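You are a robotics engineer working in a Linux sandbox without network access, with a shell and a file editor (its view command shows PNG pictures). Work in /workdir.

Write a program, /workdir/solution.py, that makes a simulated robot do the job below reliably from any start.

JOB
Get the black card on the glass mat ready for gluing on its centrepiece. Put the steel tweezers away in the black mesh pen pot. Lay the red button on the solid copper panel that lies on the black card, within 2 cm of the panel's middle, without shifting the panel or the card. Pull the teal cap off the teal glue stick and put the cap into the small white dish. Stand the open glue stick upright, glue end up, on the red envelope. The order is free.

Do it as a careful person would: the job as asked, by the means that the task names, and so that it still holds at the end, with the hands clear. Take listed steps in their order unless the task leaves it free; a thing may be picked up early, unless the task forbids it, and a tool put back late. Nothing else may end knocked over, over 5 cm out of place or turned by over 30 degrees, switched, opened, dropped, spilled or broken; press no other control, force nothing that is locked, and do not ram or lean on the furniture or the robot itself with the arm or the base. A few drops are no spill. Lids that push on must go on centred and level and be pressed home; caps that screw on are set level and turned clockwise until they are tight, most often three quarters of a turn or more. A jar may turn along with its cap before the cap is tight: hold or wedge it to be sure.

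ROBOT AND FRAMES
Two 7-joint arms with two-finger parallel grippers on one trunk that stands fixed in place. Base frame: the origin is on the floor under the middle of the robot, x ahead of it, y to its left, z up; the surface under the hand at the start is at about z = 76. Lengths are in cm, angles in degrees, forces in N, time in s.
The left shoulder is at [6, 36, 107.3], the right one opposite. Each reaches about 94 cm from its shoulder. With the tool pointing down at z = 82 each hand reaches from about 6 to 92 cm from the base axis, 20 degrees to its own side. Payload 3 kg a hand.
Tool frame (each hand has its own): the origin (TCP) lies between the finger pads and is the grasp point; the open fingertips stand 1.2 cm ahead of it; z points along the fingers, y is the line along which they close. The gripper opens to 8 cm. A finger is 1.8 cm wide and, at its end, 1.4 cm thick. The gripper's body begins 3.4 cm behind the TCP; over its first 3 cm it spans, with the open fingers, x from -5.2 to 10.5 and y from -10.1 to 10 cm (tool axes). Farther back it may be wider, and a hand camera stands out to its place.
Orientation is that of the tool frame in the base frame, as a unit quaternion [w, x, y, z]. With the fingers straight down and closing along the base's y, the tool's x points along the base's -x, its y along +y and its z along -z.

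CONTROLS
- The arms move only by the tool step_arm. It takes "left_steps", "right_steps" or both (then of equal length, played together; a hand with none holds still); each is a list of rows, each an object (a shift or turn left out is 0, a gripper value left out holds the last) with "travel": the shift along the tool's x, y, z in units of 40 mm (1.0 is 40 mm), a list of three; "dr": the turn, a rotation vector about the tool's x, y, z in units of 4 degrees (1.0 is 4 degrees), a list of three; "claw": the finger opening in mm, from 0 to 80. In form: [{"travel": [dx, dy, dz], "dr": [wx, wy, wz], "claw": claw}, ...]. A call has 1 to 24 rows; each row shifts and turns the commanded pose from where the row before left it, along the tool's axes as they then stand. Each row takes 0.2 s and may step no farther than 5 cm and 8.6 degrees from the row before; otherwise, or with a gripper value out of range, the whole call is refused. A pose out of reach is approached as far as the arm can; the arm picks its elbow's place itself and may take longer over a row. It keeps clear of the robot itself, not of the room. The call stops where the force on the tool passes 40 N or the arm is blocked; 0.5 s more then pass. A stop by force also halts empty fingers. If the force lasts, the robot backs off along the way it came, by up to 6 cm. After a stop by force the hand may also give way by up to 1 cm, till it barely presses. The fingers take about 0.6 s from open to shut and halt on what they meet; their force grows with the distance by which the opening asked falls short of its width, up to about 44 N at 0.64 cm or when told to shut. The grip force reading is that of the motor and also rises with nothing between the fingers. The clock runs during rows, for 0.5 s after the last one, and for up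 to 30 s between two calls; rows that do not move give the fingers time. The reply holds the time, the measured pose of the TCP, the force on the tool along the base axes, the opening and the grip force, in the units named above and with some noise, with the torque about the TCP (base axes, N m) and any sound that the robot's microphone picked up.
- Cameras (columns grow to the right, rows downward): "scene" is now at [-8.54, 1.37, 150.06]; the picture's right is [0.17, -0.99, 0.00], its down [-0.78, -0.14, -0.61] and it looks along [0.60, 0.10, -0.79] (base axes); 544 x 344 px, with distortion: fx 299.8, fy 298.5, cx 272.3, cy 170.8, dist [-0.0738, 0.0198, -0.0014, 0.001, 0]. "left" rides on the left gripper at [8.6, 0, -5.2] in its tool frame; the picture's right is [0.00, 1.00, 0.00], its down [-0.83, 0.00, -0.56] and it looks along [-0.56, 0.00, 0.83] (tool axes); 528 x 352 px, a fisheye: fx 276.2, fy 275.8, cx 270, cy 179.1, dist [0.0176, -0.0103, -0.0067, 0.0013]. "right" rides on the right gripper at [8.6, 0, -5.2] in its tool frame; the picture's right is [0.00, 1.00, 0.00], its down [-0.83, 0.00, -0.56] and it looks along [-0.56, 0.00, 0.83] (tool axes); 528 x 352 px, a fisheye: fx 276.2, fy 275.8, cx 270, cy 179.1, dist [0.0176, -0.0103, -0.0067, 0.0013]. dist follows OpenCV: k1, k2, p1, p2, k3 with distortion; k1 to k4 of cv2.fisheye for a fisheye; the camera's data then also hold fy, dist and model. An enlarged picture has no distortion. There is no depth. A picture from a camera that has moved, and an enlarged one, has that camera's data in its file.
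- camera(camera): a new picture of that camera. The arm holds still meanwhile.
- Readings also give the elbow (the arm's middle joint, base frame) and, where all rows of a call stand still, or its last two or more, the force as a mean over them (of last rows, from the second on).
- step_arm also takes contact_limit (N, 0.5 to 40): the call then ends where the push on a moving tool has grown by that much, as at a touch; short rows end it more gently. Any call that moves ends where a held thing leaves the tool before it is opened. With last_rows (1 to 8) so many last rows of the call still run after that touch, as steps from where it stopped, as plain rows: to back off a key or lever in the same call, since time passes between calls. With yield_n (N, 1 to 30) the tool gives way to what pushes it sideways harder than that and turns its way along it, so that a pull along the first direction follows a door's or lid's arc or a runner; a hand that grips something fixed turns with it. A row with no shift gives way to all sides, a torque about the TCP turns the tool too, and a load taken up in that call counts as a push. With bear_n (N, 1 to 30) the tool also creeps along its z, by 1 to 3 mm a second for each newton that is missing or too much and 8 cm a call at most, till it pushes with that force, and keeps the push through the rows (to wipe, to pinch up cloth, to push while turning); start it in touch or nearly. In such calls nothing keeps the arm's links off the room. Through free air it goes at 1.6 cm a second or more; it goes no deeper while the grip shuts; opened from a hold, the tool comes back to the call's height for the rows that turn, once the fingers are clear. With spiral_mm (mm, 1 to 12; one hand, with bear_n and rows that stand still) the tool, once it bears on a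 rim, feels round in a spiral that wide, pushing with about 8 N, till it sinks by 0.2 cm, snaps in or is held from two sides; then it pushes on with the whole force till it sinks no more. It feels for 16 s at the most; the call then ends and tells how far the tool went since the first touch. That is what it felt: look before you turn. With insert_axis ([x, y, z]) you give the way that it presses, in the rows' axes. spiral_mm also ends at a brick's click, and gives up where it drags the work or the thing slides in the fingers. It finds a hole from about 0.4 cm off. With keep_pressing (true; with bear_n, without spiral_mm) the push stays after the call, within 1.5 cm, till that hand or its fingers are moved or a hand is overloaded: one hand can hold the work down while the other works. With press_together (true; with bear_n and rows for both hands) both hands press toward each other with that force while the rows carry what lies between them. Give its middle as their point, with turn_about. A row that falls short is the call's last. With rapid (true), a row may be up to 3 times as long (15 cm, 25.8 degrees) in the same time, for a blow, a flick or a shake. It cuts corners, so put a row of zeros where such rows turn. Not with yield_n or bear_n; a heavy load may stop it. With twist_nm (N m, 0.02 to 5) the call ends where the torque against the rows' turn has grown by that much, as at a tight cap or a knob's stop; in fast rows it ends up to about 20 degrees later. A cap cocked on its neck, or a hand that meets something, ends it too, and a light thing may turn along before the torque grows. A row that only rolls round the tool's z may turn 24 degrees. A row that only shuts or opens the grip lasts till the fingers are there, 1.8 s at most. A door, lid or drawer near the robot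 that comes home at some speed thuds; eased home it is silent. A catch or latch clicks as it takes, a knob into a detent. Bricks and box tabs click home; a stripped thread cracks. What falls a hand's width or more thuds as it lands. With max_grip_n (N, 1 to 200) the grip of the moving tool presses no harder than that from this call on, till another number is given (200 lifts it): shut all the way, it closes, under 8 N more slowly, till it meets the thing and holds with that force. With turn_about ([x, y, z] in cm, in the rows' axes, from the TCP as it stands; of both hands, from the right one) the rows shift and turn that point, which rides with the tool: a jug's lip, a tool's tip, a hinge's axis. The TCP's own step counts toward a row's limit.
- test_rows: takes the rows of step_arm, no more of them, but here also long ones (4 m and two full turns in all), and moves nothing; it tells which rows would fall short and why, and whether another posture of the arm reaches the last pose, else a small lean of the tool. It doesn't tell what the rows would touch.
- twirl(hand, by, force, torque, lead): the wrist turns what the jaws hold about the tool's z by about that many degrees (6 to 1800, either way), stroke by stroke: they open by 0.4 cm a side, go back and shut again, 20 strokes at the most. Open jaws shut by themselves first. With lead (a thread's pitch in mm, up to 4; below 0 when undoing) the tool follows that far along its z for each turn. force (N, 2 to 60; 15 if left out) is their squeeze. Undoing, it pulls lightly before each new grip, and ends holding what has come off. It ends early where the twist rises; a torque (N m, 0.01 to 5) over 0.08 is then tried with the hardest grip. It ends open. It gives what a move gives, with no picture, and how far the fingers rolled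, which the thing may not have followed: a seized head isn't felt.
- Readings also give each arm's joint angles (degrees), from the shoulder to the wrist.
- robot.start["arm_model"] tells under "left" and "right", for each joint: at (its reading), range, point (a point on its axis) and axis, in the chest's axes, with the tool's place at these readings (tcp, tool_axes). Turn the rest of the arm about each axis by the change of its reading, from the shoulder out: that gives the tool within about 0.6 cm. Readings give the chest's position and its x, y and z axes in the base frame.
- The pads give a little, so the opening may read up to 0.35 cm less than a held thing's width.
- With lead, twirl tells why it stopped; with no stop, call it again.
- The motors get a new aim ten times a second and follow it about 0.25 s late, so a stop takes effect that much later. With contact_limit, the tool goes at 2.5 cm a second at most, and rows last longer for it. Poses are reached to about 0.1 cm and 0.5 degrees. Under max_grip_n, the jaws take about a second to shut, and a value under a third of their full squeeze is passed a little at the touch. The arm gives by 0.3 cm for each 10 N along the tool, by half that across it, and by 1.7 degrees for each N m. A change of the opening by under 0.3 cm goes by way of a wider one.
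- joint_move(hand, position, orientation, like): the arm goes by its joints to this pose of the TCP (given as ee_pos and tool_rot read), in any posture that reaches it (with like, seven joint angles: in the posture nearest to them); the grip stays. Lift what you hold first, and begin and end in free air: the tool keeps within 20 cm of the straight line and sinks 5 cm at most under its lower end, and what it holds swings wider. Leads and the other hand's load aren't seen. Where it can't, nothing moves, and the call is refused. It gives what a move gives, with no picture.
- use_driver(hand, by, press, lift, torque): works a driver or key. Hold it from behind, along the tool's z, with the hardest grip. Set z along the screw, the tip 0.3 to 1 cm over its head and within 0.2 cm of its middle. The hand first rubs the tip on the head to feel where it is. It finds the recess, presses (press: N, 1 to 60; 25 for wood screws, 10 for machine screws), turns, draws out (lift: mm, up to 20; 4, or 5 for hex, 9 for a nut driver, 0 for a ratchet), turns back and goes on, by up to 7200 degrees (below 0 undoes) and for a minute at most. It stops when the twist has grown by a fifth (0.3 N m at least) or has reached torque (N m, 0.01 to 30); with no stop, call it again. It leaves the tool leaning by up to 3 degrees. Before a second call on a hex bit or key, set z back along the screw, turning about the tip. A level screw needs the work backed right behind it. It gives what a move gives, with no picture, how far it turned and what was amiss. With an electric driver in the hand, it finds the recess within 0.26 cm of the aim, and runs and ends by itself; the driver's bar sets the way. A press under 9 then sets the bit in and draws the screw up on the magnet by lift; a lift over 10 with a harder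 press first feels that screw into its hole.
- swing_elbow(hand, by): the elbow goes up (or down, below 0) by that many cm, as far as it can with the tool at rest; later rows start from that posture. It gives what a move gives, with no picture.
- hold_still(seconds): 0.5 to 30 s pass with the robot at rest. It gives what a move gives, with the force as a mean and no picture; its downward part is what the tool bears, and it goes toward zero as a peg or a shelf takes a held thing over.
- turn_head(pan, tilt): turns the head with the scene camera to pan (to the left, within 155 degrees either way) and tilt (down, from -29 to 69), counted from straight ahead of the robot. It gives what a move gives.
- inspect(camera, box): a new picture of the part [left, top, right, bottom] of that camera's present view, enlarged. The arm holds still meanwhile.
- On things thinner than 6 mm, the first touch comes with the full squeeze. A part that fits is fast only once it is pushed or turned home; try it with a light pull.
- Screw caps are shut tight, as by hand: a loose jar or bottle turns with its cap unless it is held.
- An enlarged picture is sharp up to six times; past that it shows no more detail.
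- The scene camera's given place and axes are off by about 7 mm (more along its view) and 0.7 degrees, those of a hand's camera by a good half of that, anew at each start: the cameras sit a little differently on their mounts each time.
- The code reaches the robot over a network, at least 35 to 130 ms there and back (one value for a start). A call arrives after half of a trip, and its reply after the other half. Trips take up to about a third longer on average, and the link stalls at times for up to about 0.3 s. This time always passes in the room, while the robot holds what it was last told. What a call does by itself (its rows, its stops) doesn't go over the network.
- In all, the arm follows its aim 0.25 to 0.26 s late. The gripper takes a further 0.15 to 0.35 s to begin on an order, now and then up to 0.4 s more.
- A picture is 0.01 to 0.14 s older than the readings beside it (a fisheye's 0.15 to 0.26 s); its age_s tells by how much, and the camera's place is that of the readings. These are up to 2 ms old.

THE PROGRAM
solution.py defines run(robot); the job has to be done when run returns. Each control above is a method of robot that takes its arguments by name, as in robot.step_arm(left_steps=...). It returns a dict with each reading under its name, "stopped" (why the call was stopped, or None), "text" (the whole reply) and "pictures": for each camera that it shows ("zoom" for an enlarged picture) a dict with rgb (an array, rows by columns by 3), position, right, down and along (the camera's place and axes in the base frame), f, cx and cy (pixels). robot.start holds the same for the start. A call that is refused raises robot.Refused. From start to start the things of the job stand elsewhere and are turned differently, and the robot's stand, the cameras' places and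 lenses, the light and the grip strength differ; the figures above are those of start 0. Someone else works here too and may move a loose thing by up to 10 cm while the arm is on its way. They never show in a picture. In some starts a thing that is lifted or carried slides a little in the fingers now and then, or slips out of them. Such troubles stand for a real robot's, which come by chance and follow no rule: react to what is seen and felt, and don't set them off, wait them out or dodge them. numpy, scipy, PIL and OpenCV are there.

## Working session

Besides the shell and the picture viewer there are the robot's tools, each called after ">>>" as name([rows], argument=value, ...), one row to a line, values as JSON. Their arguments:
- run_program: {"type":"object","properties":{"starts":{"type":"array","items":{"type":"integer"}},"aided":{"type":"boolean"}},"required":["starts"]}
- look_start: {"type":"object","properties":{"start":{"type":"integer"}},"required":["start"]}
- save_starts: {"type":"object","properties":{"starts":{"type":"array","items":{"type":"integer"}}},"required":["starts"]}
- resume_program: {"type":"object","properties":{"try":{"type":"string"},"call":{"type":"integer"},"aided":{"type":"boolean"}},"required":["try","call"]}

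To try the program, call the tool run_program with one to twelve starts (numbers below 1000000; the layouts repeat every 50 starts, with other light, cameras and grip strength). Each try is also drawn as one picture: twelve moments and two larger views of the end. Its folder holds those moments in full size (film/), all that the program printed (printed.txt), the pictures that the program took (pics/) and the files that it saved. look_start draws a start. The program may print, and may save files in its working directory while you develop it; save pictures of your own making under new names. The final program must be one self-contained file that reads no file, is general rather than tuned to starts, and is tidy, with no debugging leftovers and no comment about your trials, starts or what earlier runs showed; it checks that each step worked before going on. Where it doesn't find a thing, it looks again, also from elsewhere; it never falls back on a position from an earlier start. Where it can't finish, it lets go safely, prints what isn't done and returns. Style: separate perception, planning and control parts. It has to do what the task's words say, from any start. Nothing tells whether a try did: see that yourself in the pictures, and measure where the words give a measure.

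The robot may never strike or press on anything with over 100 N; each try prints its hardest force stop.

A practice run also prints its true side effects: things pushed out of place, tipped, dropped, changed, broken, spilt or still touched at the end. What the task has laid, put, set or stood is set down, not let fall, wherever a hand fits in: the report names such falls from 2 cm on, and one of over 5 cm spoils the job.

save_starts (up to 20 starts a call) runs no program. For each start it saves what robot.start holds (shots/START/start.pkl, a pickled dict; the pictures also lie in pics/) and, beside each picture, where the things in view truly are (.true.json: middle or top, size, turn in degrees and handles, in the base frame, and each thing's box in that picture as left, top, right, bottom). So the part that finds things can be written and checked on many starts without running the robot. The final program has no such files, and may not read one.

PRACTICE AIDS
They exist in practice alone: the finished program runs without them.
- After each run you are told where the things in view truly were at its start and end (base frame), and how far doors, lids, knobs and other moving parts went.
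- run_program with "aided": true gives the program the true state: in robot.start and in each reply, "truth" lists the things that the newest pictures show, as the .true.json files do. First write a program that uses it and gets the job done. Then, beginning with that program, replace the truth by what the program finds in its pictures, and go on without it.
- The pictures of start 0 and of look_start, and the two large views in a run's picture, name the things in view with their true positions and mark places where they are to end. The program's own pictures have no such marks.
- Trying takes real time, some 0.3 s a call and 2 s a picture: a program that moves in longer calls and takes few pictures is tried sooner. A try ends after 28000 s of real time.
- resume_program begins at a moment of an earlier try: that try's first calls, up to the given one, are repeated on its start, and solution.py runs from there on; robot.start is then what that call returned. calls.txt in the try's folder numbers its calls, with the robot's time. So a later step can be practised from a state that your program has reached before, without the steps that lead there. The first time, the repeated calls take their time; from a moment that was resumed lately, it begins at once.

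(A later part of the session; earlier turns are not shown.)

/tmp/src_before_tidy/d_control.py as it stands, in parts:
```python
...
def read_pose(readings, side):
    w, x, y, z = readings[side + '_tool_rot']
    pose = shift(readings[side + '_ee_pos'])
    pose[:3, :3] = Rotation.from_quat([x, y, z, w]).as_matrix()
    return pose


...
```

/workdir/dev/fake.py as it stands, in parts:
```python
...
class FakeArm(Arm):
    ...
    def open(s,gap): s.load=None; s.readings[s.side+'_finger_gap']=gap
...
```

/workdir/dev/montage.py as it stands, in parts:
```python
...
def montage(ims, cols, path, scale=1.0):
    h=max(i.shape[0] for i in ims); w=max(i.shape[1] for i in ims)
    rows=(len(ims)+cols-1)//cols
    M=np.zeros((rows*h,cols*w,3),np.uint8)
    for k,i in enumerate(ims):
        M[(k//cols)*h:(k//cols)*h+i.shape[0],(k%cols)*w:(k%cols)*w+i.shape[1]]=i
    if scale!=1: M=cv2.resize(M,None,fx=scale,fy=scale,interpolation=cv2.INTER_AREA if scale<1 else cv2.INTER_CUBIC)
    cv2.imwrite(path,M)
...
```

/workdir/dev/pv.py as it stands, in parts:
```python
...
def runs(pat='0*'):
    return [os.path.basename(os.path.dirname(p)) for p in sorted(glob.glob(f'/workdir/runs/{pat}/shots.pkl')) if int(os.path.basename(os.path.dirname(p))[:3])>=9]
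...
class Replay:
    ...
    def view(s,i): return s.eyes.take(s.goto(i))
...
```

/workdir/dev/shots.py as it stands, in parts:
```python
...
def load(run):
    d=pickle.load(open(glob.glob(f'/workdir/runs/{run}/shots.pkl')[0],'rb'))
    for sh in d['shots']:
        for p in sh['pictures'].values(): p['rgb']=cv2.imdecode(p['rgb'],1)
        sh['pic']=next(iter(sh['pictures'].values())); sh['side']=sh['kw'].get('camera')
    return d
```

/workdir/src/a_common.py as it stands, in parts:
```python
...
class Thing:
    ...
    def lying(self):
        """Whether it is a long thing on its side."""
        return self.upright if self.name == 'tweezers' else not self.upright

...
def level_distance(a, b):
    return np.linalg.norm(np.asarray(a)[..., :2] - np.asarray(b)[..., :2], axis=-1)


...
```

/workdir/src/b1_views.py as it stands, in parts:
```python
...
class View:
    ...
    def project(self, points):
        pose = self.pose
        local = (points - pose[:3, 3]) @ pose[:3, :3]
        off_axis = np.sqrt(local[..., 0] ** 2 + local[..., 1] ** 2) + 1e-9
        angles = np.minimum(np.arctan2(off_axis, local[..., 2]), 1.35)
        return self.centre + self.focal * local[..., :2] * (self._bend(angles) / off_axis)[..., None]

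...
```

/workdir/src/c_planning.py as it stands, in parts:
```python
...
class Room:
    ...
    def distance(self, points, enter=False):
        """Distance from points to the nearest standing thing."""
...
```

```bash
cd /workdir; cat src/b1_views.py; sed -n '1,/def locate/p' src/b2_search.py; cat dev/t8.py; dev/py dev/t8.py 036_start458 162 164 171 193
```

```text
# ======================================================================================
# Perception
# ======================================================================================

# ---- Pictures -------------------------------------------------------------------------

WOOD = np.array([0.42, 0.345, 0.235])   # the desk's colour, to which every picture is balanced
MOSTLY_WOOD = (32.0, 46.0, -40.0, 50.0)  # the strip between the desk's edge and the mat


@dataclass(eq=False)
class Camera:
    """What has been learnt about a hand's camera."""
    mount: np.ndarray = field(default_factory=lambda: np.eye(4))  # its true pose in the frame of the given one
    gains: np.ndarray = field(default_factory=lambda: np.ones(3))  # that take its colour cast out


def ramp(values, zero, one):
    return np.clip((values - zero) / (one - zero), 0, 1)


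def hue_and_saturation(rgb):
    red, green, blue = np.moveaxis(rgb, -1, 0)
    top = np.maximum(red, np.maximum(green, blue))
    hue = np.degrees(np.arctan2(3 ** 0.5 * (green - blue), 2 * red - green - blue))
    return hue, (top - np.minimum(red, np.minimum(green, blue))) / (top + 0.02)


def steel_map(rgb, scale):
    """Dull grey that is darker and more purple than the mat around it, or that crosses something coloured."""
    def odd(length):
        return int(length * scale) | 1

    coarse = np.clip(rgb * 160, 1, 255).astype(np.uint8)
    smooth = cv2.blur(cv2.medianBlur(coarse, odd(0.4)) / np.float32(160), (3, 3))
    around = cv2.medianBlur(coarse, odd(8.0)) / np.float32(160)
    red, green, blue = np.moveaxis(np.log(smooth / around), -1, 0)
    on_mat = ramp(green, 0.0, -0.18) * (0.2 + 0.8 * ramp(np.minimum(red, blue) - green, 0.0, 0.04))
    saturation, light = hue_and_saturation(smooth)[1], smooth.mean(2)
    tint = np.log(smooth[..., 0] * smooth[..., 2] / smooth[..., 1] ** 2)
    anywhere = ramp(tint, -0.06, -0.01) * ramp(light, 1.05, 0.85)
    steel = np.maximum(on_mat, anywhere) * ramp(saturation, 0.3, 0.2) * ramp(light, 0.33, 0.45)
    return cv2.morphologyEx(steel, cv2.MORPH_OPEN, np.ones((3, 3)))


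def colour_maps(rgb, scale):
    """How much each pixel is of each colour, from 0 to 1.

    The desk has a brightness of about 1 in the picture, and about scale pixels to a cm.
    """
    hue, saturation = hue_and_saturation(rgb)
    light = rgb.mean(2)

    def tinted(middle, spread, weak, strong):
        return ramp(np.abs((hue - middle + 180) % 360 - 180), spread + 3, spread - 3) * ramp(saturation, weak, strong)

    grey = ramp(saturation, 0.36, 0.24)
    maps = {'red': tinted(-4, 14, 0.24, 0.38),
            'copper': tinted(19, 10, 0.50, 0.66),
            'yellow': tinted(40, 12, 0.56, 0.68),
            'teal': tinted(175, 28, 0.18, 0.34),
            'grey': grey * ramp(light, 0.25, 0.45),
            'white': grey * ramp(light, 0.75, 1.15),
            'black': ramp(light, 0.62, 0.3) * ramp(saturation * light, 0.2, 0.12),
            'steel': steel_map(rgb, scale)}
    bluish = cv2.blur((rgb[..., 2] - rgb[..., 1]) / (rgb[..., 0] + 0.02), (3, 3))
    maps['scarlet'] = maps['red'] * ramp(bluish, 0.008, -0.012)  # the button's red, but not the envelope's
    pink = tinted(6, 12, 0.1, 0.18) * ramp(saturation, 0.5, 0.4) * ramp(light, 0.9, 1.05)
    maps['scarlet or glare'] = np.maximum(np.maximum(maps['scarlet'], pink), 0.6 * ramp(light, 1.3, 1.5))
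    maps['teal or label'] = np.maximum(maps['teal'], 0.7 * maps['grey'])
    return {name: values.astype(np.float32) for name, values in maps.items()}


class View:
    """One picture of a hand's fisheye camera."""

    IMAGE_CIRCLE = 1.03  # in focal lengths

    def __init__(self, picture, camera):
        self.camera = camera
        self.rgb = cv2.GaussianBlur(picture['rgb'].astype(np.float32), (0, 0), 0.6)
        self.given = frame(picture['position'], picture['along'], np.asarray(picture['right']))
        self.focal = np.array([picture['f'], picture['fy']])
        self.centre = np.array([picture['cx'], picture['cy']])
        self.dist = np.asarray(picture['dist'])
        rows, columns = np.indices(self.rgb.shape[:2])
        radii = np.hypot(columns - self.centre[0], rows - self.centre[1])
        self.open = (radii < self.IMAGE_CIRCLE * self.focal[0]).astype(np.float32)  # 1 where nothing is in the way

    @property
    def pose(self):
        return self.given @ self.camera.mount

    @property
    def eye(self):
        return self.pose[:3, 3]

    @cached_property
    def balanced(self):
        rgb = self.rgb * self.camera.gains.astype(np.float32)
        return rgb / np.float32(np.percentile(rgb[self.open > 0].mean(1), 70))

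    @cached_property
    def colours(self):
        return colour_maps(self.balanced, self.focal[0] / np.clip(self.eye[2] - DESK, 11, 30))

    def _bend(self, angles):
        return angles * np.polyval(np.r_[self.dist[::-1], 1], angles ** 2)

    def project(self, points):
        pose = self.pose
        local = (points - pose[:3, 3]) @ pose[:3, :3]
        off_axis = np.sqrt(local[..., 0] ** 2 + local[..., 1] ** 2) + 1e-9
        angles = np.minimum(np.arctan2(off_axis, local[..., 2]), 1.35)
        return self.centre + self.focal * local[..., :2] * (self._bend(angles) / off_axis)[..., None]

    def bearings(self, pixels):
        """Directions of pixels in the camera's own frame."""
        flat = (pixels - self.centre) / self.focal
        bent = np.linalg.norm(flat, axis=-1, keepdims=True) + 1e-9
        table = np.linspace(0, 1.35, 400)
        angles = np.interp(bent, self._bend(table), table)
        return np.concatenate([flat / bent * np.sin(angles), np.cos(angles)], -1)

    def distance(self, points):
        return np.linalg.norm(points - self.eye, axis=-1)

    def trust(self, points):
        """The weight of this view for things at these points: the nearer, the more it shows."""
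        return np.minimum(1.0, 32.0 / self.distance(points)) ** 4

    @staticmethod
    def sample(image, pixels):
        grid = pixels.reshape(-1, pixels.shape[-2], 2).astype(np.float32)
        values = cv2.remap(image, grid, None, cv2.INTER_LINEAR, borderMode=cv2.BORDER_CONSTANT)
        return values.reshape(pixels.shape[:-1] + image.shape[2:])

    def sighting(self, colour, places):
        """For groups of points (n, k, 3): how much each has the colour, whether it is seen, and each group's trust."""
        pixels = self.project(places)
        return self.sample(self.colours[colour], pixels), self.sample(self.open, pixels), self.trust(places[:, 0])

    def without(self, bodies):
        """This view with what lies behind some convex bodies left out; each is given by points on it."""
        mask = np.zeros(self.open.shape, np.uint8)
        for points in bodies:
            ahead = points[unit(points - self.eye) @ self.pose[:3, 2] > 0.25]
            if len(ahead) > 2:
                cv2.fillConvexPoly(mask, cv2.convexHull(self.project(ahead).round().astype(np.int32)), 1)
        view = copy.copy(self)
        view.open = self.open * (cv2.dilate(mask, np.ones((7, 7))) == 0)
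        return view


# ---- Fitting shapes to pictures -------------------------------------------------------

@dataclass
class Shape:
    """What a thing looks like, in its own frame."""
    hull: np.ndarray      # points whose convex hull is its outline
    colour: str           # that tells its inside from the outside along the outline
    patches: list         # (colour, points, weight); a weight below 0 means that the colour does not belong there
    spacing: float        # of the places at which a search tries it
    enough: float         # the likeness at which it counts as found
    yaws: range = (0,)    # in which a search tries it
    rest: np.ndarray = field(default_factory=lambda: np.eye(4))  # its pose on a surface, first patch over the origin
    least_seen: float = 0.4  # the share of it that has to be in view
    crispness: float = 0.5   # the share of its likeness that rests on its outline

    @property
    def middle(self):
        return self.hull.mean(0)

    @property
    def reach(self):
        return np.linalg.norm(self.hull - self.middle, axis=1).max()


def level_grid(area, spacing, height):
    x0, x1, y0, y1 = area
    xs, ys = np.meshgrid(np.arange(x0, x1, spacing), np.arange(y0, y1, spacing))
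    return np.stack([xs, ys, np.full(xs.shape, height)], -1)


def outline(shape, pose, view, count=48):
    """Points along the outline that a view sees, and their outward directions, in the shape's frame."""
    eye = carry(inverse(pose), view.eye[None])[0]
    axes = frame(eye, shape.middle - eye, np.array([0.8, 0.5, 0.33]))[:3, :3]
    local = (shape.hull - eye) @ axes
    flat = local[:, :2] / np.maximum(local[:, 2:], 0.5)
    corners = cv2.convexHull(flat.astype(np.float32), returnPoints=False)[:, 0]
    corners = np.r_[corners, corners[0]]
    run = np.r_[0, np.cumsum(np.linalg.norm(np.diff(flat[corners], axis=0), axis=1))]
    places = np.interp((np.arange(count) + 0.5) / count * run[-1], run, np.arange(len(run)))
    starts, ends = shape.hull[corners[places.astype(int)]], shape.hull[corners[places.astype(int) + 1]]
    points = starts + (ends - starts) * (places % 1)[:, None]
    across = unit(np.cross(ends - starts, points - eye))
    return points, across * np.sign(((points - shape.middle) * across).sum(1, keepdims=True))


def pooled(sightings, prior=0.25):
    """The mean of what several views show, each as (values, whether seen, trust); what none shows is the prior."""
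    doubt = 0.04
    total = sum(trust * (values * seen).mean(-1) for values, seen, trust in sightings)
    weight = sum(trust * seen.mean(-1) for _, seen, trust in sightings)
    return (total + doubt * prior) / (weight + doubt)


def colour_likeness(views, patches, poses, least_seen=0.5):
    """For each pose, from 0 to 1: how well the patches have their colours, if that share of them is in view."""
    likeness, shares = np.ones(len(poses)), []
    for colour, points, weight in patches:
        places = carry(poses, points)
        sightings = [view.sighting(colour, places) for view in views]
        likeness *= np.maximum(0, (weight < 0) + weight * pooled(sightings, prior=0.25 * (weight > 0)))
        shares.append(np.minimum(1, sum(seen * trust[:, None] for _, seen, trust in sightings) / 0.15).mean(1))
    return likeness ** (1 / len(patches)) * np.minimum(1, np.mean(shares, 0) / least_seen) ** 2


def edge_likeness(views, shape, poses, blur):
    """For each of some poses that lie close together, from 0 to 1: how well the outline runs along edges."""
    typical, sightings = poses[len(poses) // 2], []
    for view in views:
        points, outward = outline(shape, typical, view)
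        width = np.maximum(blur, 1.4 * view.distance(carry(typical, points)) / view.focal[0])[:, None]
        pixels = view.project(carry(poses, np.vstack([points - width * outward, points + width * outward])))
        inner, outer = np.split(np.log(view.sample(view.balanced, pixels) + 0.05), 2, axis=1)
        step = inner - outer
        step = step.mean(-1) ** 2 + 6 * step.var(-1)
        inner, outer = np.split(view.sample(view.colours[shape.colour], pixels), 2, axis=1)
        seen = np.minimum(*np.split(view.sample(view.open, pixels), 2, axis=1))
        sightings.append(((step / (step + 0.04) + inner - outer) / 2, seen, view.trust(poses[:, :3, 3])))
    return np.maximum(pooled(sightings), 0)


def refine(views, shape, pose, about, motions, first_step, stiffness=0.0):
    """The best pose nearby, and its likeness.

    motions: the ways in which it may move (shifts and turns in the frame about), each scaled to about 1 cm.
    stiffness: the likeness that a move by 1 cm has to gain.
    """
    ticks = np.array(list(itertools.product(range(-2, 3), repeat=len(motions))))
    amounts, step = np.zeros(len(motions)), first_step
    while True:
        tried = amounts + step * ticks
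        poses = about @ as_pose(tried @ motions) @ inverse(about) @ pose
        likeness = (colour_likeness(views, shape.patches, poses, shape.least_seen) ** (1 - shape.crispness)
                    * edge_likeness(views, shape, poses, 0.7 * step) ** shape.crispness)
        best = np.argmax(likeness - stiffness * np.linalg.norm(tried, axis=1))
        if step < 0.06:
            return poses[best], likeness[best]
        amounts, step = tried[best], step / 2


def level_motions(shape):
    """The ways in which a shape can move on the desk and look different."""
    return np.diag([1, 1, 0, 0, 0, 70 / shape.reach])[[0, 1, 5] if len(shape.yaws) > 1 else [0, 1]]


def distinct_best(poses, likeness, shape, count):
    """The best poses that are not near each other."""
    places, chosen = carry(poses, shape.hull), []
    while len(chosen) < count and likeness.max(initial=0) > 0.35:
        best = likeness.argmax()
        chosen.append(poses[best])
        likeness = np.where(np.abs(places - places[best]).max((1, 2)) < 0.6 + shape.reach / 4, 0, likeness)
    return chosen


def locate(views, shape, area, level, expected=None):
from pv import *
# t8.py run callnumber... : shows the shots
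d=load(sys.argv[1]); ns=[int(a) for a in sys.argv[2:]]
ims=[]
for sh in d['shots']:
    if sh['n'] in ns:
        ims.append(sh['pic']['rgb'][...,::-1].copy())
        print(sh['n'],{k:(t['centre'],t.get('tilt'),t.get('size')) for k,t in sh['truth'].items() if k in('small dish','glue stick cap')})
montage(ims,3,'view/a.png',1.0)
162 {'small dish': ([52.9, -19.7, 77.7], 0, [11.0, 11.0, 2.4]), 'glue stick cap': ([28.9, -51.9, 77.3], 90, [2.5, 2.5, 3.3])}
164 {'small dish': ([52.9, -19.7, 77.7], 0, [11.0, 11.0, 2.4]), 'glue stick cap': ([28.9, -51.9, 77.3], 90, [2.5, 2.5, 3.3])}
171 {'small dish': ([52.9, -19.7, 77.7], 0, [11.0, 11.0, 2.4]), 'glue stick cap': ([41.4, 4.7, 85.9], 179, [2.5, 2.5, 3.3])}
193 {'small dish': ([52.9, -19.7, 77.7], 0, [11.0, 11.0, 2.4]), 'glue stick cap': ([36.1, 10.1, 81.3], 179, [2.5, 2.5, 3.3])}
```

```bash
cd /workdir; cat > dev/t52.py <<'E'
# crops around the true stick in the given shots: run:call ...
from pv import *
ims=[]
for arg in sys.argv[1:]:
    run,ns=arg.split(':'); R=Replay(run)
    for i,sh in enumerate(R.shots):
        if str(sh['n']) in ns.split(','):
            v=R.view(i); t=sh['truth'].get('glue stick')
            if t is None: continue
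            u,w=v.project(np.array([t['centre']]))[0]; r=int(7.5*v.focal[0]/v.distance(np.array(t['centre'])))
            im=cv2.getRectSubPix(sh['pic']['rgb'][...,::-1].copy(),(2*r,2*r),(float(u),float(w)))
            ims.append(cv2.putText(cv2.resize(im,(300,300),interpolation=cv2.INTER_CUBIC),f'{run[-3:]} {sh["n"]}',(3,14),0,0.5,(0,255,255)))
montage(ims,4,'view/a.png',1.0)
E
for r in 036_start458 036_start470 036_start453; do grep camera runs/$r/calls.log | awk '$1>100 && $1<165 {printf "%s,",$1}'; echo; done
dev/py dev/t52.py 036_start458:145,147,149,151,153,155,157,162,164 036_start470:116,118,120,122,124,126,128,131,134,137
```

```text
104,106,109,114,116,118,121,124,127,129,132,135,138,141,143,146,150,152,155,157,162,164,
115,117,120,122,125,127,130,133,135,137,140,142,147,156,164,
116,118,121,123,126,128,131,134,136,138,141,143,148,161,
```

View /workdir/view/a.png

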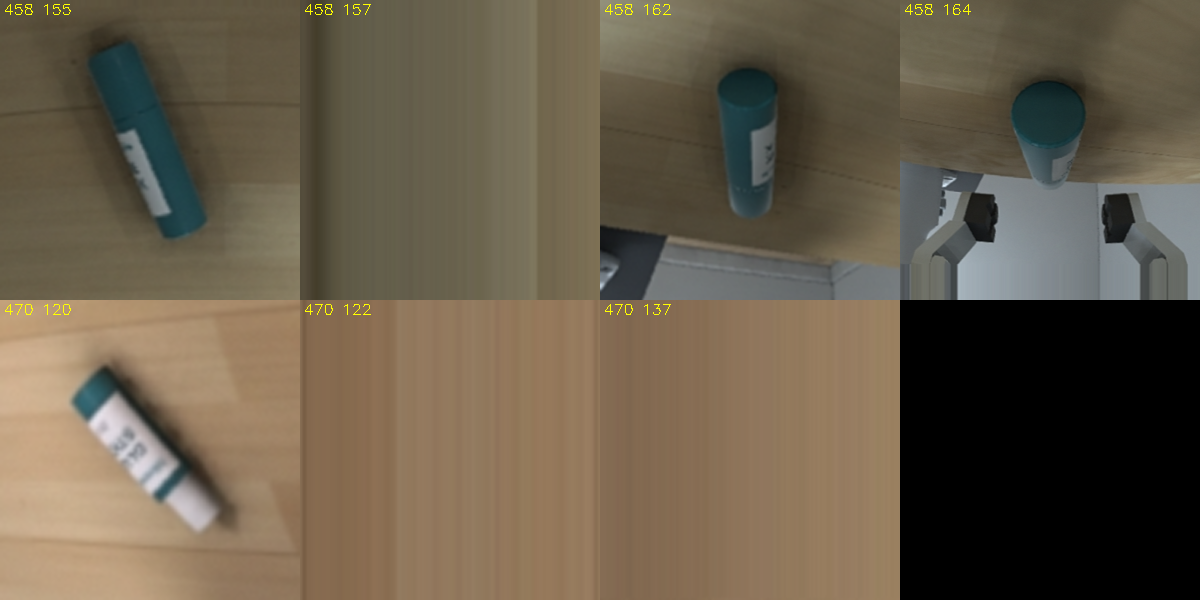

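```bash
cd /workdir; cat > dev/t53.py <<'E'
# lists the looks at a lying stick
from pv import *
out=[]
for run in runs():
    try: d=load(run)
    except Exception as e: print(run,e); continue
    groups=[]
    for i,sh in enumerate(d['shots']):
        t=sh['truth'].get('glue stick'); kind='survey' if 'survey' in sh['stack'] else 'close'
        if kind=='survey' and groups and groups[-1]['kind']=='survey' and groups[-1]['idx'][-1]==i-1: g=groups[-1]
        else: g=dict(kind=kind,idx=[],t=None,cap=None,run=run); groups.append(g)
        g['idx'].append(i)
        if t and abs(t['tilt']-90)<8 and t['centre'][2]<78.2 and not any(l[0]=='stick' for l in sh['loads'].values()):
            if kind=='survey' or level_distance(read_pose(sh['state'],sh['side'])[:3,3],t['centre'])<12: g['t']=t; g['cap']=sh['truth'].get('glue stick cap') or g['cap']
    for g in groups:
        if g['t']:
            g['capped']=bool(g['cap'] and np.linalg.norm(np.subtract(g['cap']['centre'],g['t']['centre']))<4.0); out.append(g)
            print(run,g['kind'],len(g['idx']),g['t']['centre'],g['t']['yaw'],g['capped'])
pickle.dump(out,open('dev/lying.pkl','wb')); print(out[0]['t'])
E
dev/py dev/t53.py | awk '{k=$1" "$2" "$NF; c[k]++} END{for(k in c) print k,c[k]}' | sort | head -70; dev/py -c "
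import pickle; print(pickle.load(open('dev/lying.pkl','rb'))[0])"
```

```text
013_start6 survey True 1
033_start408 survey False 1
033_start424 close True 2
033_start424 survey True 1
034_start408 survey True 2
036_start453 close False 1
036_start453 survey False 2
036_start458 close False 7
036_start458 close True 2
036_start458 survey False 2
036_start458 survey True 1
036_start470 survey False 7
{'name': 'glue 79.2]} 1
{'kind': 'survey', 'idx': [68, 69, 70, 71, 72, 73, 74, 75, 76, 77, 78, 79, 80, 81, 82, 83, 84, 85, 86, 87, 88, 89, 90, 91, 92, 93, 94, 95, 96, 97, 98, 99], 't': {'name': 'glue stick', 'centre': [52.0, -14.1, 77.7], 'size': [2.5, 2.5, 8.7], 'yaw': 66.0, 'tilt': 90, 'foot_top_z': [76.3, 79.2]}, 'cap': {'name': 'glue stick cap', 'centre': [55.3, -15.7, 77.8], 'size': [2.5, 2.5, 3.3], 'yaw': 65.0, 'tilt': 90, 'foot_top_z': [76.3, 79.2]}, 'run': '013_start6', 'capped': True}
```

```bash
cd /workdir && cat build.sh && wc -l src/*.py && cat src/a_common.py src/b1_views.py
```

```text
#!/bin/bash
# build.sh truth|dev|final
cd /workdir
case $1 in
 truth) cat src/a_common.py dev/truth_eyes.py src/c_planning.py src/c2_grips.py src/d_control.py src/e_job.py $2 dev/spy.py > solution.py;;
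 dev) cat src/a_common.py src/b*.py src/c_planning.py src/c2_grips.py src/d_control.py src/e_job.py $2 dev/spy.py > solution.py;;
 final) cat src/a_common.py src/b*.py src/c_planning.py src/c2_grips.py src/d_control.py src/e_job.py > solution.py;;
esac
python3 -m py_compile solution.py && wc -l solution.py
   205 src/a_common.py
   152 src/b1_views.py
   143 src/b2_search.py
   101 src/b3_shapes.py
    82 src/b4_calibration.py
   201 src/b5_eyes.py
   295 src/c2_grips.py
   318 src/c_planning.py
   124 src/d_control.py
   427 src/e_job.py
  2048 total
"""Gets a card ready for gluing: button on the copper panel, tweezers in the pen pot,
glue stick opened and stood on the envelope, its cap in the dish.

The parts, in order: the things and their measures, perception (pictures to poses),
planning (poses to collision-free motions), control (motions to robot calls), and the job.
Lengths are in cm, angles in degrees, forces in N; a pose is a 4 x 4 matrix in the base frame.
"""
import copy
import itertools
import time
from dataclasses import dataclass, field, replace
from functools import cached_property, partial

import cv2
import numpy as np
from scipy.optimize import least_squares
from scipy.spatial.transform import Rotation

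# ======================================================================================
# The things and their measures
# ======================================================================================

DESK = 76.0
MAT = DESK + 0.5
DESK_EDGE = 46.2                        # from the mat's middle to the desk's near edge
WORK_AREA = (12.0, 104.0, -46.0, 54.0)  # x from, x to, y from, y to

BUTTON_RADIUS, BUTTON_HEIGHT = 1.06, 0.38
TWEEZERS_LENGTH, TWEEZERS_HEIGHT = 12.0, 0.55
STICK_RADIUS, STICK_SHOULDER, STICK_LENGTH, GLUE_RADIUS = 1.22, 6.4, 8.7, 0.92
CAP_RADIUS, CAP_LENGTH = 1.25, 3.3
CAPPED_LENGTH = STICK_SHOULDER + CAP_LENGTH
POT_RADIUS, POT_FOOT_RADIUS, POT_HEIGHT, POT_FLOOR = 4.0, 3.65, 9.8, 0.35
PEN_RADIUS, PEN_LENGTH = 0.5, 14.1
DISH_RADIUS, DISH_FLOOR_RADIUS, DISH_HEIGHT, DISH_FLOOR = 5.5, 3.3, 2.4, 0.8
PANEL_SIZE, ENVELOPE_SIZE, MAT_SIZE = (11.7, 7.8), (16.2, 11.4), (61.0, 38.0)

X, Y, Z = np.eye(3)


@dataclass
class Thing:
    """Where a thing is.

    The origin is the middle of its underside, except for the tweezers and the cap (their
    middle). The tweezers' x points to the handle, the stick's z to its glue end and the
    cap's z to its closed end.
    """
    name: str
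    pose: np.ndarray
    capped: bool = False                      # of the stick
    pens: list = field(default_factory=list)  # of the pot: (foot, top) of each pen
    evidence: float = 0.0                     # of the lying cap: that its ends have been told apart

    @property
    def at(self):
        return self.pose[:3, 3]

    @property
    def upright(self):
        return abs(self.pose[2, 2]) > 0.8

    @property
    def lying(self):
        """Whether it is a long thing on its side."""
        return self.upright if self.name == 'tweezers' else not self.upright

    def balls(self):
        """Its bulk as rows of x, y, z, radius in its own frame."""
        if self.name == 'button':
            return np.array([[0.8 * np.cos(a), 0.8 * np.sin(a), 0.2, 0.25] for a in np.arange(8) * np.pi / 4])
        if self.name == 'tweezers':
            return np.array([[x, 0, 0, np.interp(x, [-6, -2, 1, 6], [0.1, 0.6, 0.65, 0.4])]
                             for x in np.linspace(-5.9, 5.6, 13)])
        if self.name == 'cap':
            return np.array([[0, 0, z, CAP_RADIUS] for z in (-0.6, 0.6)])
        length = CAPPED_LENGTH if self.capped else STICK_LENGTH
        return np.array([[0, 0, z, CAP_RADIUS] for z in np.linspace(1.1, length - 1.1, 7)])


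class Setback(Exception):
    """A step did not work; the job goes on from what is then seen and felt."""


class LostSight(Setback):
    """A thing is no longer where it was believed to be."""


class Slip(LostSight):
    """A thing has left the fingers; thing is where it was held last."""

    def __init__(self, thing):
        super().__init__(f'the {thing.name} slipped out of the fingers')
        self.thing = thing


def unit(v):
    return np.asarray(v, float) / np.linalg.norm(v, axis=-1, keepdims=True)


def heading(angle):
    a = np.radians(angle)
    return np.stack([np.cos(a), np.sin(a), np.zeros_like(a)], -1)


def shift(offset):
    pose = np.eye(4)
    pose[:3, 3] = offset
    return pose


def turn(axis, angle):
    pose = np.eye(4)
    pose[:3, :3] = Rotation.from_rotvec(axis * angle, degrees=True).as_matrix()
    return pose


def as_pose(numbers):
    """Three shifts and a rotation vector as a pose; stacks give stacks."""
    numbers = np.asarray(numbers, float)
    poses = np.broadcast_to(np.eye(4), numbers.shape[:-1] + (4, 4)).copy()
    poses[..., :3, :3] = Rotation.from_rotvec(numbers[..., 3:], degrees=True).as_matrix()
    poses[..., :3, 3] = numbers[..., :3]
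    return poses


def frame(origin, z, x):
    """The pose with this origin and z axis, and its x axis as near to x as can be."""
    z = unit(z)
    x = unit(x - z * np.dot(x, z))
    pose = shift(origin)
    pose[:3, :3] = np.stack([x, np.cross(z, x), z], 1)
    return pose


def backed(pose, distance):
    return pose @ shift(-distance * Z)


def lifted(pose, height):
    return shift(height * Z) @ pose


def inverse(pose):
    return np.linalg.inv(pose)


def carry(poses, points):
    """Points (k, 3) of a frame, for one pose or a stack of them, in the base frame."""
    return points @ np.swapaxes(poses[..., :3, :3], -1, -2) + poses[..., None, :3, 3]


def apart(a, b):
    """Distance and angle between two poses."""
    angle = np.degrees(Rotation.from_matrix(a[:3, :3].T @ b[:3, :3]).magnitude())
    return np.linalg.norm(a[:3, 3] - b[:3, 3]), angle


def level_distance(a, b):
    return np.linalg.norm(np.asarray(a)[..., :2] - np.asarray(b)[..., :2], axis=-1)


def between(a, b, shares):
    """Poses along the straight way from pose a to pose b."""
    shares = np.asarray(shares, float)[:, None]
    swing = Rotation.from_matrix(a[:3, :3].T @ b[:3, :3]).as_rotvec()
    poses = np.tile(np.eye(4), (len(shares), 1, 1))
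    poses[:, :3, :3] = a[:3, :3] @ Rotation.from_rotvec(swing * shares).as_matrix()
    poses[:, :3, 3] = a[:3, 3] + (b[:3, 3] - a[:3, 3]) * shares
    return poses


def distance_to_rod(points, a, b):
    along = np.clip((points - a) @ (b - a) / ((b - a) @ (b - a)), 0, 1)
    return np.linalg.norm(points - a - along[..., None] * (b - a), axis=-1)


def box_points(low, high, spacing):
    """Points all over the faces of a box."""
    ticks = [np.linspace(a, b, max(2, int(np.ceil((b - a) / spacing)) + 1)) for a, b in zip(low, high)]
    points = np.array(list(itertools.product(*ticks)))
    return points[(np.isclose(points, low) | np.isclose(points, high)).any(1)]


# The hand in its tool frame, as boxes (low corner, high corner).
FINGERTIP = 1.2
HAND_BOXES = [
    ((-2.1, -10.3, -6.5), (2.1, 10.3, -3.5)),    # body, front
    ((-2.9, -10.3, -12.5), (2.9, 10.3, -6.5)),   # body, back
    ((-2.4, -8.8, -15.3), (2.4, 8.8, -12.5)),    # wrist grip
    ((-5.2, -1.8, -8.4), (-3.0, 1.8, -4.6)),     # block
    ((7.4, -1.3, -8.4), (10.5, 1.3, -5.3)),      # camera
    ((2.9, -0.6, -9.8), (7.4, 0.6, -7.8)),       # its bracket
]


def finger_boxes(gap):
    boxes = []
    for side in (-1, 1):
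        for inner, outer, back, front in ((0.0, 1.4, -1.0, FINGERTIP), (0.8, 2.7, -3.5, -1.0)):
            y0, y1 = sorted((side * (gap / 2 + inner), side * (gap / 2 + outer)))
            boxes.append(((-0.9, y0, back), (0.9, y1, front)))
    return boxes


# ======================================================================================
# Perception
# ======================================================================================

# ---- Pictures -------------------------------------------------------------------------

WOOD = np.array([0.42, 0.345, 0.235])   # the desk's colour, to which every picture is balanced
MOSTLY_WOOD = (32.0, 46.0, -40.0, 50.0)  # the strip between the desk's edge and the mat


@dataclass(eq=False)
class Camera:
    """What has been learnt about a hand's camera."""
    mount: np.ndarray = field(default_factory=lambda: np.eye(4))  # its true pose in the frame of the given one
    gains: np.ndarray = field(default_factory=lambda: np.ones(3))  # that take its colour cast out


def ramp(values, zero, one):
    return np.clip((values - zero) / (one - zero), 0, 1)


def hue_and_saturation(rgb):
    red, green, blue = np.moveaxis(rgb, -1, 0)
    top = np.maximum(red, np.maximum(green, blue))
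    hue = np.degrees(np.arctan2(3 ** 0.5 * (green - blue), 2 * red - green - blue))
    return hue, (top - np.minimum(red, np.minimum(green, blue))) / (top + 0.02)


def steel_map(rgb, scale):
    """Dull grey that is darker and more purple than the mat around it, or that crosses something coloured."""
    def odd(length):
        return int(length * scale) | 1

    coarse = np.clip(rgb * 160, 1, 255).astype(np.uint8)
    smooth = cv2.blur(cv2.medianBlur(coarse, odd(0.4)) / np.float32(160), (3, 3))
    around = cv2.medianBlur(coarse, odd(8.0)) / np.float32(160)
    red, green, blue = np.moveaxis(np.log(smooth / around), -1, 0)
    on_mat = ramp(green, 0.0, -0.18) * (0.2 + 0.8 * ramp(np.minimum(red, blue) - green, 0.0, 0.04))
    saturation, light = hue_and_saturation(smooth)[1], smooth.mean(2)
    tint = np.log(smooth[..., 0] * smooth[..., 2] / smooth[..., 1] ** 2)
    anywhere = ramp(tint, -0.06, -0.01) * ramp(light, 1.05, 0.85)
    steel = np.maximum(on_mat, anywhere) * ramp(saturation, 0.3, 0.2) * ramp(light, 0.33, 0.45)
    return cv2.morphologyEx(steel, cv2.MORPH_OPEN, np.ones((3, 3)))


def colour_maps(rgb, scale):
    """How much each pixel is of each colour, from 0 to 1.

    The desk has a brightness of about 1 in the picture, and about scale pixels to a cm.
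    """
    hue, saturation = hue_and_saturation(rgb)
    light = rgb.mean(2)

    def tinted(middle, spread, weak, strong):
        return ramp(np.abs((hue - middle + 180) % 360 - 180), spread + 3, spread - 3) * ramp(saturation, weak, strong)

    grey = ramp(saturation, 0.36, 0.24)
    maps = {'red': tinted(-4, 14, 0.24, 0.38),
            'copper': tinted(19, 10, 0.50, 0.66),
            'yellow': tinted(40, 12, 0.56, 0.68),
            'teal': tinted(175, 28, 0.18, 0.34),
            'grey': grey * ramp(light, 0.25, 0.45),
            'white': grey * ramp(light, 0.75, 1.15),
            'black': ramp(light, 0.62, 0.3) * ramp(saturation * light, 0.2, 0.12),
            'steel': steel_map(rgb, scale)}
    bluish = cv2.blur((rgb[..., 2] - rgb[..., 1]) / (rgb[..., 0] + 0.02), (3, 3))
    maps['scarlet'] = maps['red'] * ramp(bluish, 0.008, -0.012)  # the button's red, but not the envelope's
    pink = tinted(6, 12, 0.1, 0.18) * ramp(saturation, 0.5, 0.4) * ramp(light, 0.9, 1.05)
    maps['scarlet or glare'] = np.maximum(np.maximum(maps['scarlet'], pink), 0.6 * ramp(light, 1.3, 1.5))
    maps['teal or label'] = np.maximum(maps['teal'], 0.7 * maps['grey'])
    return {name: values.astype(np.float32) for name, values in maps.items()}


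class View:
    """One picture of a hand's fisheye camera."""

    IMAGE_CIRCLE = 1.03  # in focal lengths

    def __init__(self, picture, camera):
        self.camera = camera
        self.rgb = cv2.GaussianBlur(picture['rgb'].astype(np.float32), (0, 0), 0.6)
        self.given = frame(picture['position'], picture['along'], np.asarray(picture['right']))
        self.focal = np.array([picture['f'], picture['fy']])
        self.centre = np.array([picture['cx'], picture['cy']])
        self.dist = np.asarray(picture['dist'])
        rows, columns = np.indices(self.rgb.shape[:2])
        radii = np.hypot(columns - self.centre[0], rows - self.centre[1])
        self.open = (radii < self.IMAGE_CIRCLE * self.focal[0]).astype(np.float32)  # 1 where nothing is in the way

    @property
    def pose(self):
        return self.given @ self.camera.mount

    @property
    def eye(self):
        return self.pose[:3, 3]

    @cached_property
    def balanced(self):
        rgb = self.rgb * self.camera.gains.astype(np.float32)
        return rgb / np.float32(np.percentile(rgb[self.open > 0].mean(1), 70))

    @cached_property
    def colours(self):
        return colour_maps(self.balanced, self.focal[0] / np.clip(self.eye[2] - DESK, 11, 30))

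    def _bend(self, angles):
        return angles * np.polyval(np.r_[self.dist[::-1], 1], angles ** 2)

    def project(self, points):
        pose = self.pose
        local = (points - pose[:3, 3]) @ pose[:3, :3]
        off_axis = np.sqrt(local[..., 0] ** 2 + local[..., 1] ** 2) + 1e-9
        angles = np.minimum(np.arctan2(off_axis, local[..., 2]), 1.35)
        return self.centre + self.focal * local[..., :2] * (self._bend(angles) / off_axis)[..., None]

    def bearings(self, pixels):
        """Directions of pixels in the camera's own frame."""
        flat = (pixels - self.centre) / self.focal
        bent = np.linalg.norm(flat, axis=-1, keepdims=True) + 1e-9
        table = np.linspace(0, 1.35, 400)
        angles = np.interp(bent, self._bend(table), table)
        return np.concatenate([flat / bent * np.sin(angles), np.cos(angles)], -1)

    def distance(self, points):
        return np.linalg.norm(points - self.eye, axis=-1)

    def trust(self, points):
        """The weight of this view for things at these points: the nearer, the more it shows."""
        return np.minimum(1.0, 32.0 / self.distance(points)) ** 4

    @staticmethod
    def sample(image, pixels):
        grid = pixels.reshape(-1, pixels.shape[-2], 2).astype(np.float32)
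        values = cv2.remap(image, grid, None, cv2.INTER_LINEAR, borderMode=cv2.BORDER_CONSTANT)
        return values.reshape(pixels.shape[:-1] + image.shape[2:])

    def sighting(self, colour, places):
        """For groups of points (n, k, 3): how much each has the colour, whether it is seen, and each group's trust."""
        pixels = self.project(places)
        return self.sample(self.colours[colour], pixels), self.sample(self.open, pixels), self.trust(places[:, 0])

    def without(self, bodies):
        """This view with what lies behind some convex bodies left out; each is given by points on it."""
        mask = np.zeros(self.open.shape, np.uint8)
        for points in bodies:
            ahead = points[unit(points - self.eye) @ self.pose[:3, 2] > 0.25]
            if len(ahead) > 2:
                cv2.fillConvexPoly(mask, cv2.convexHull(self.project(ahead).round().astype(np.int32)), 1)
        view = copy.copy(self)
        view.open = self.open * (cv2.dilate(mask, np.ones((7, 7))) == 0)
        return view
```

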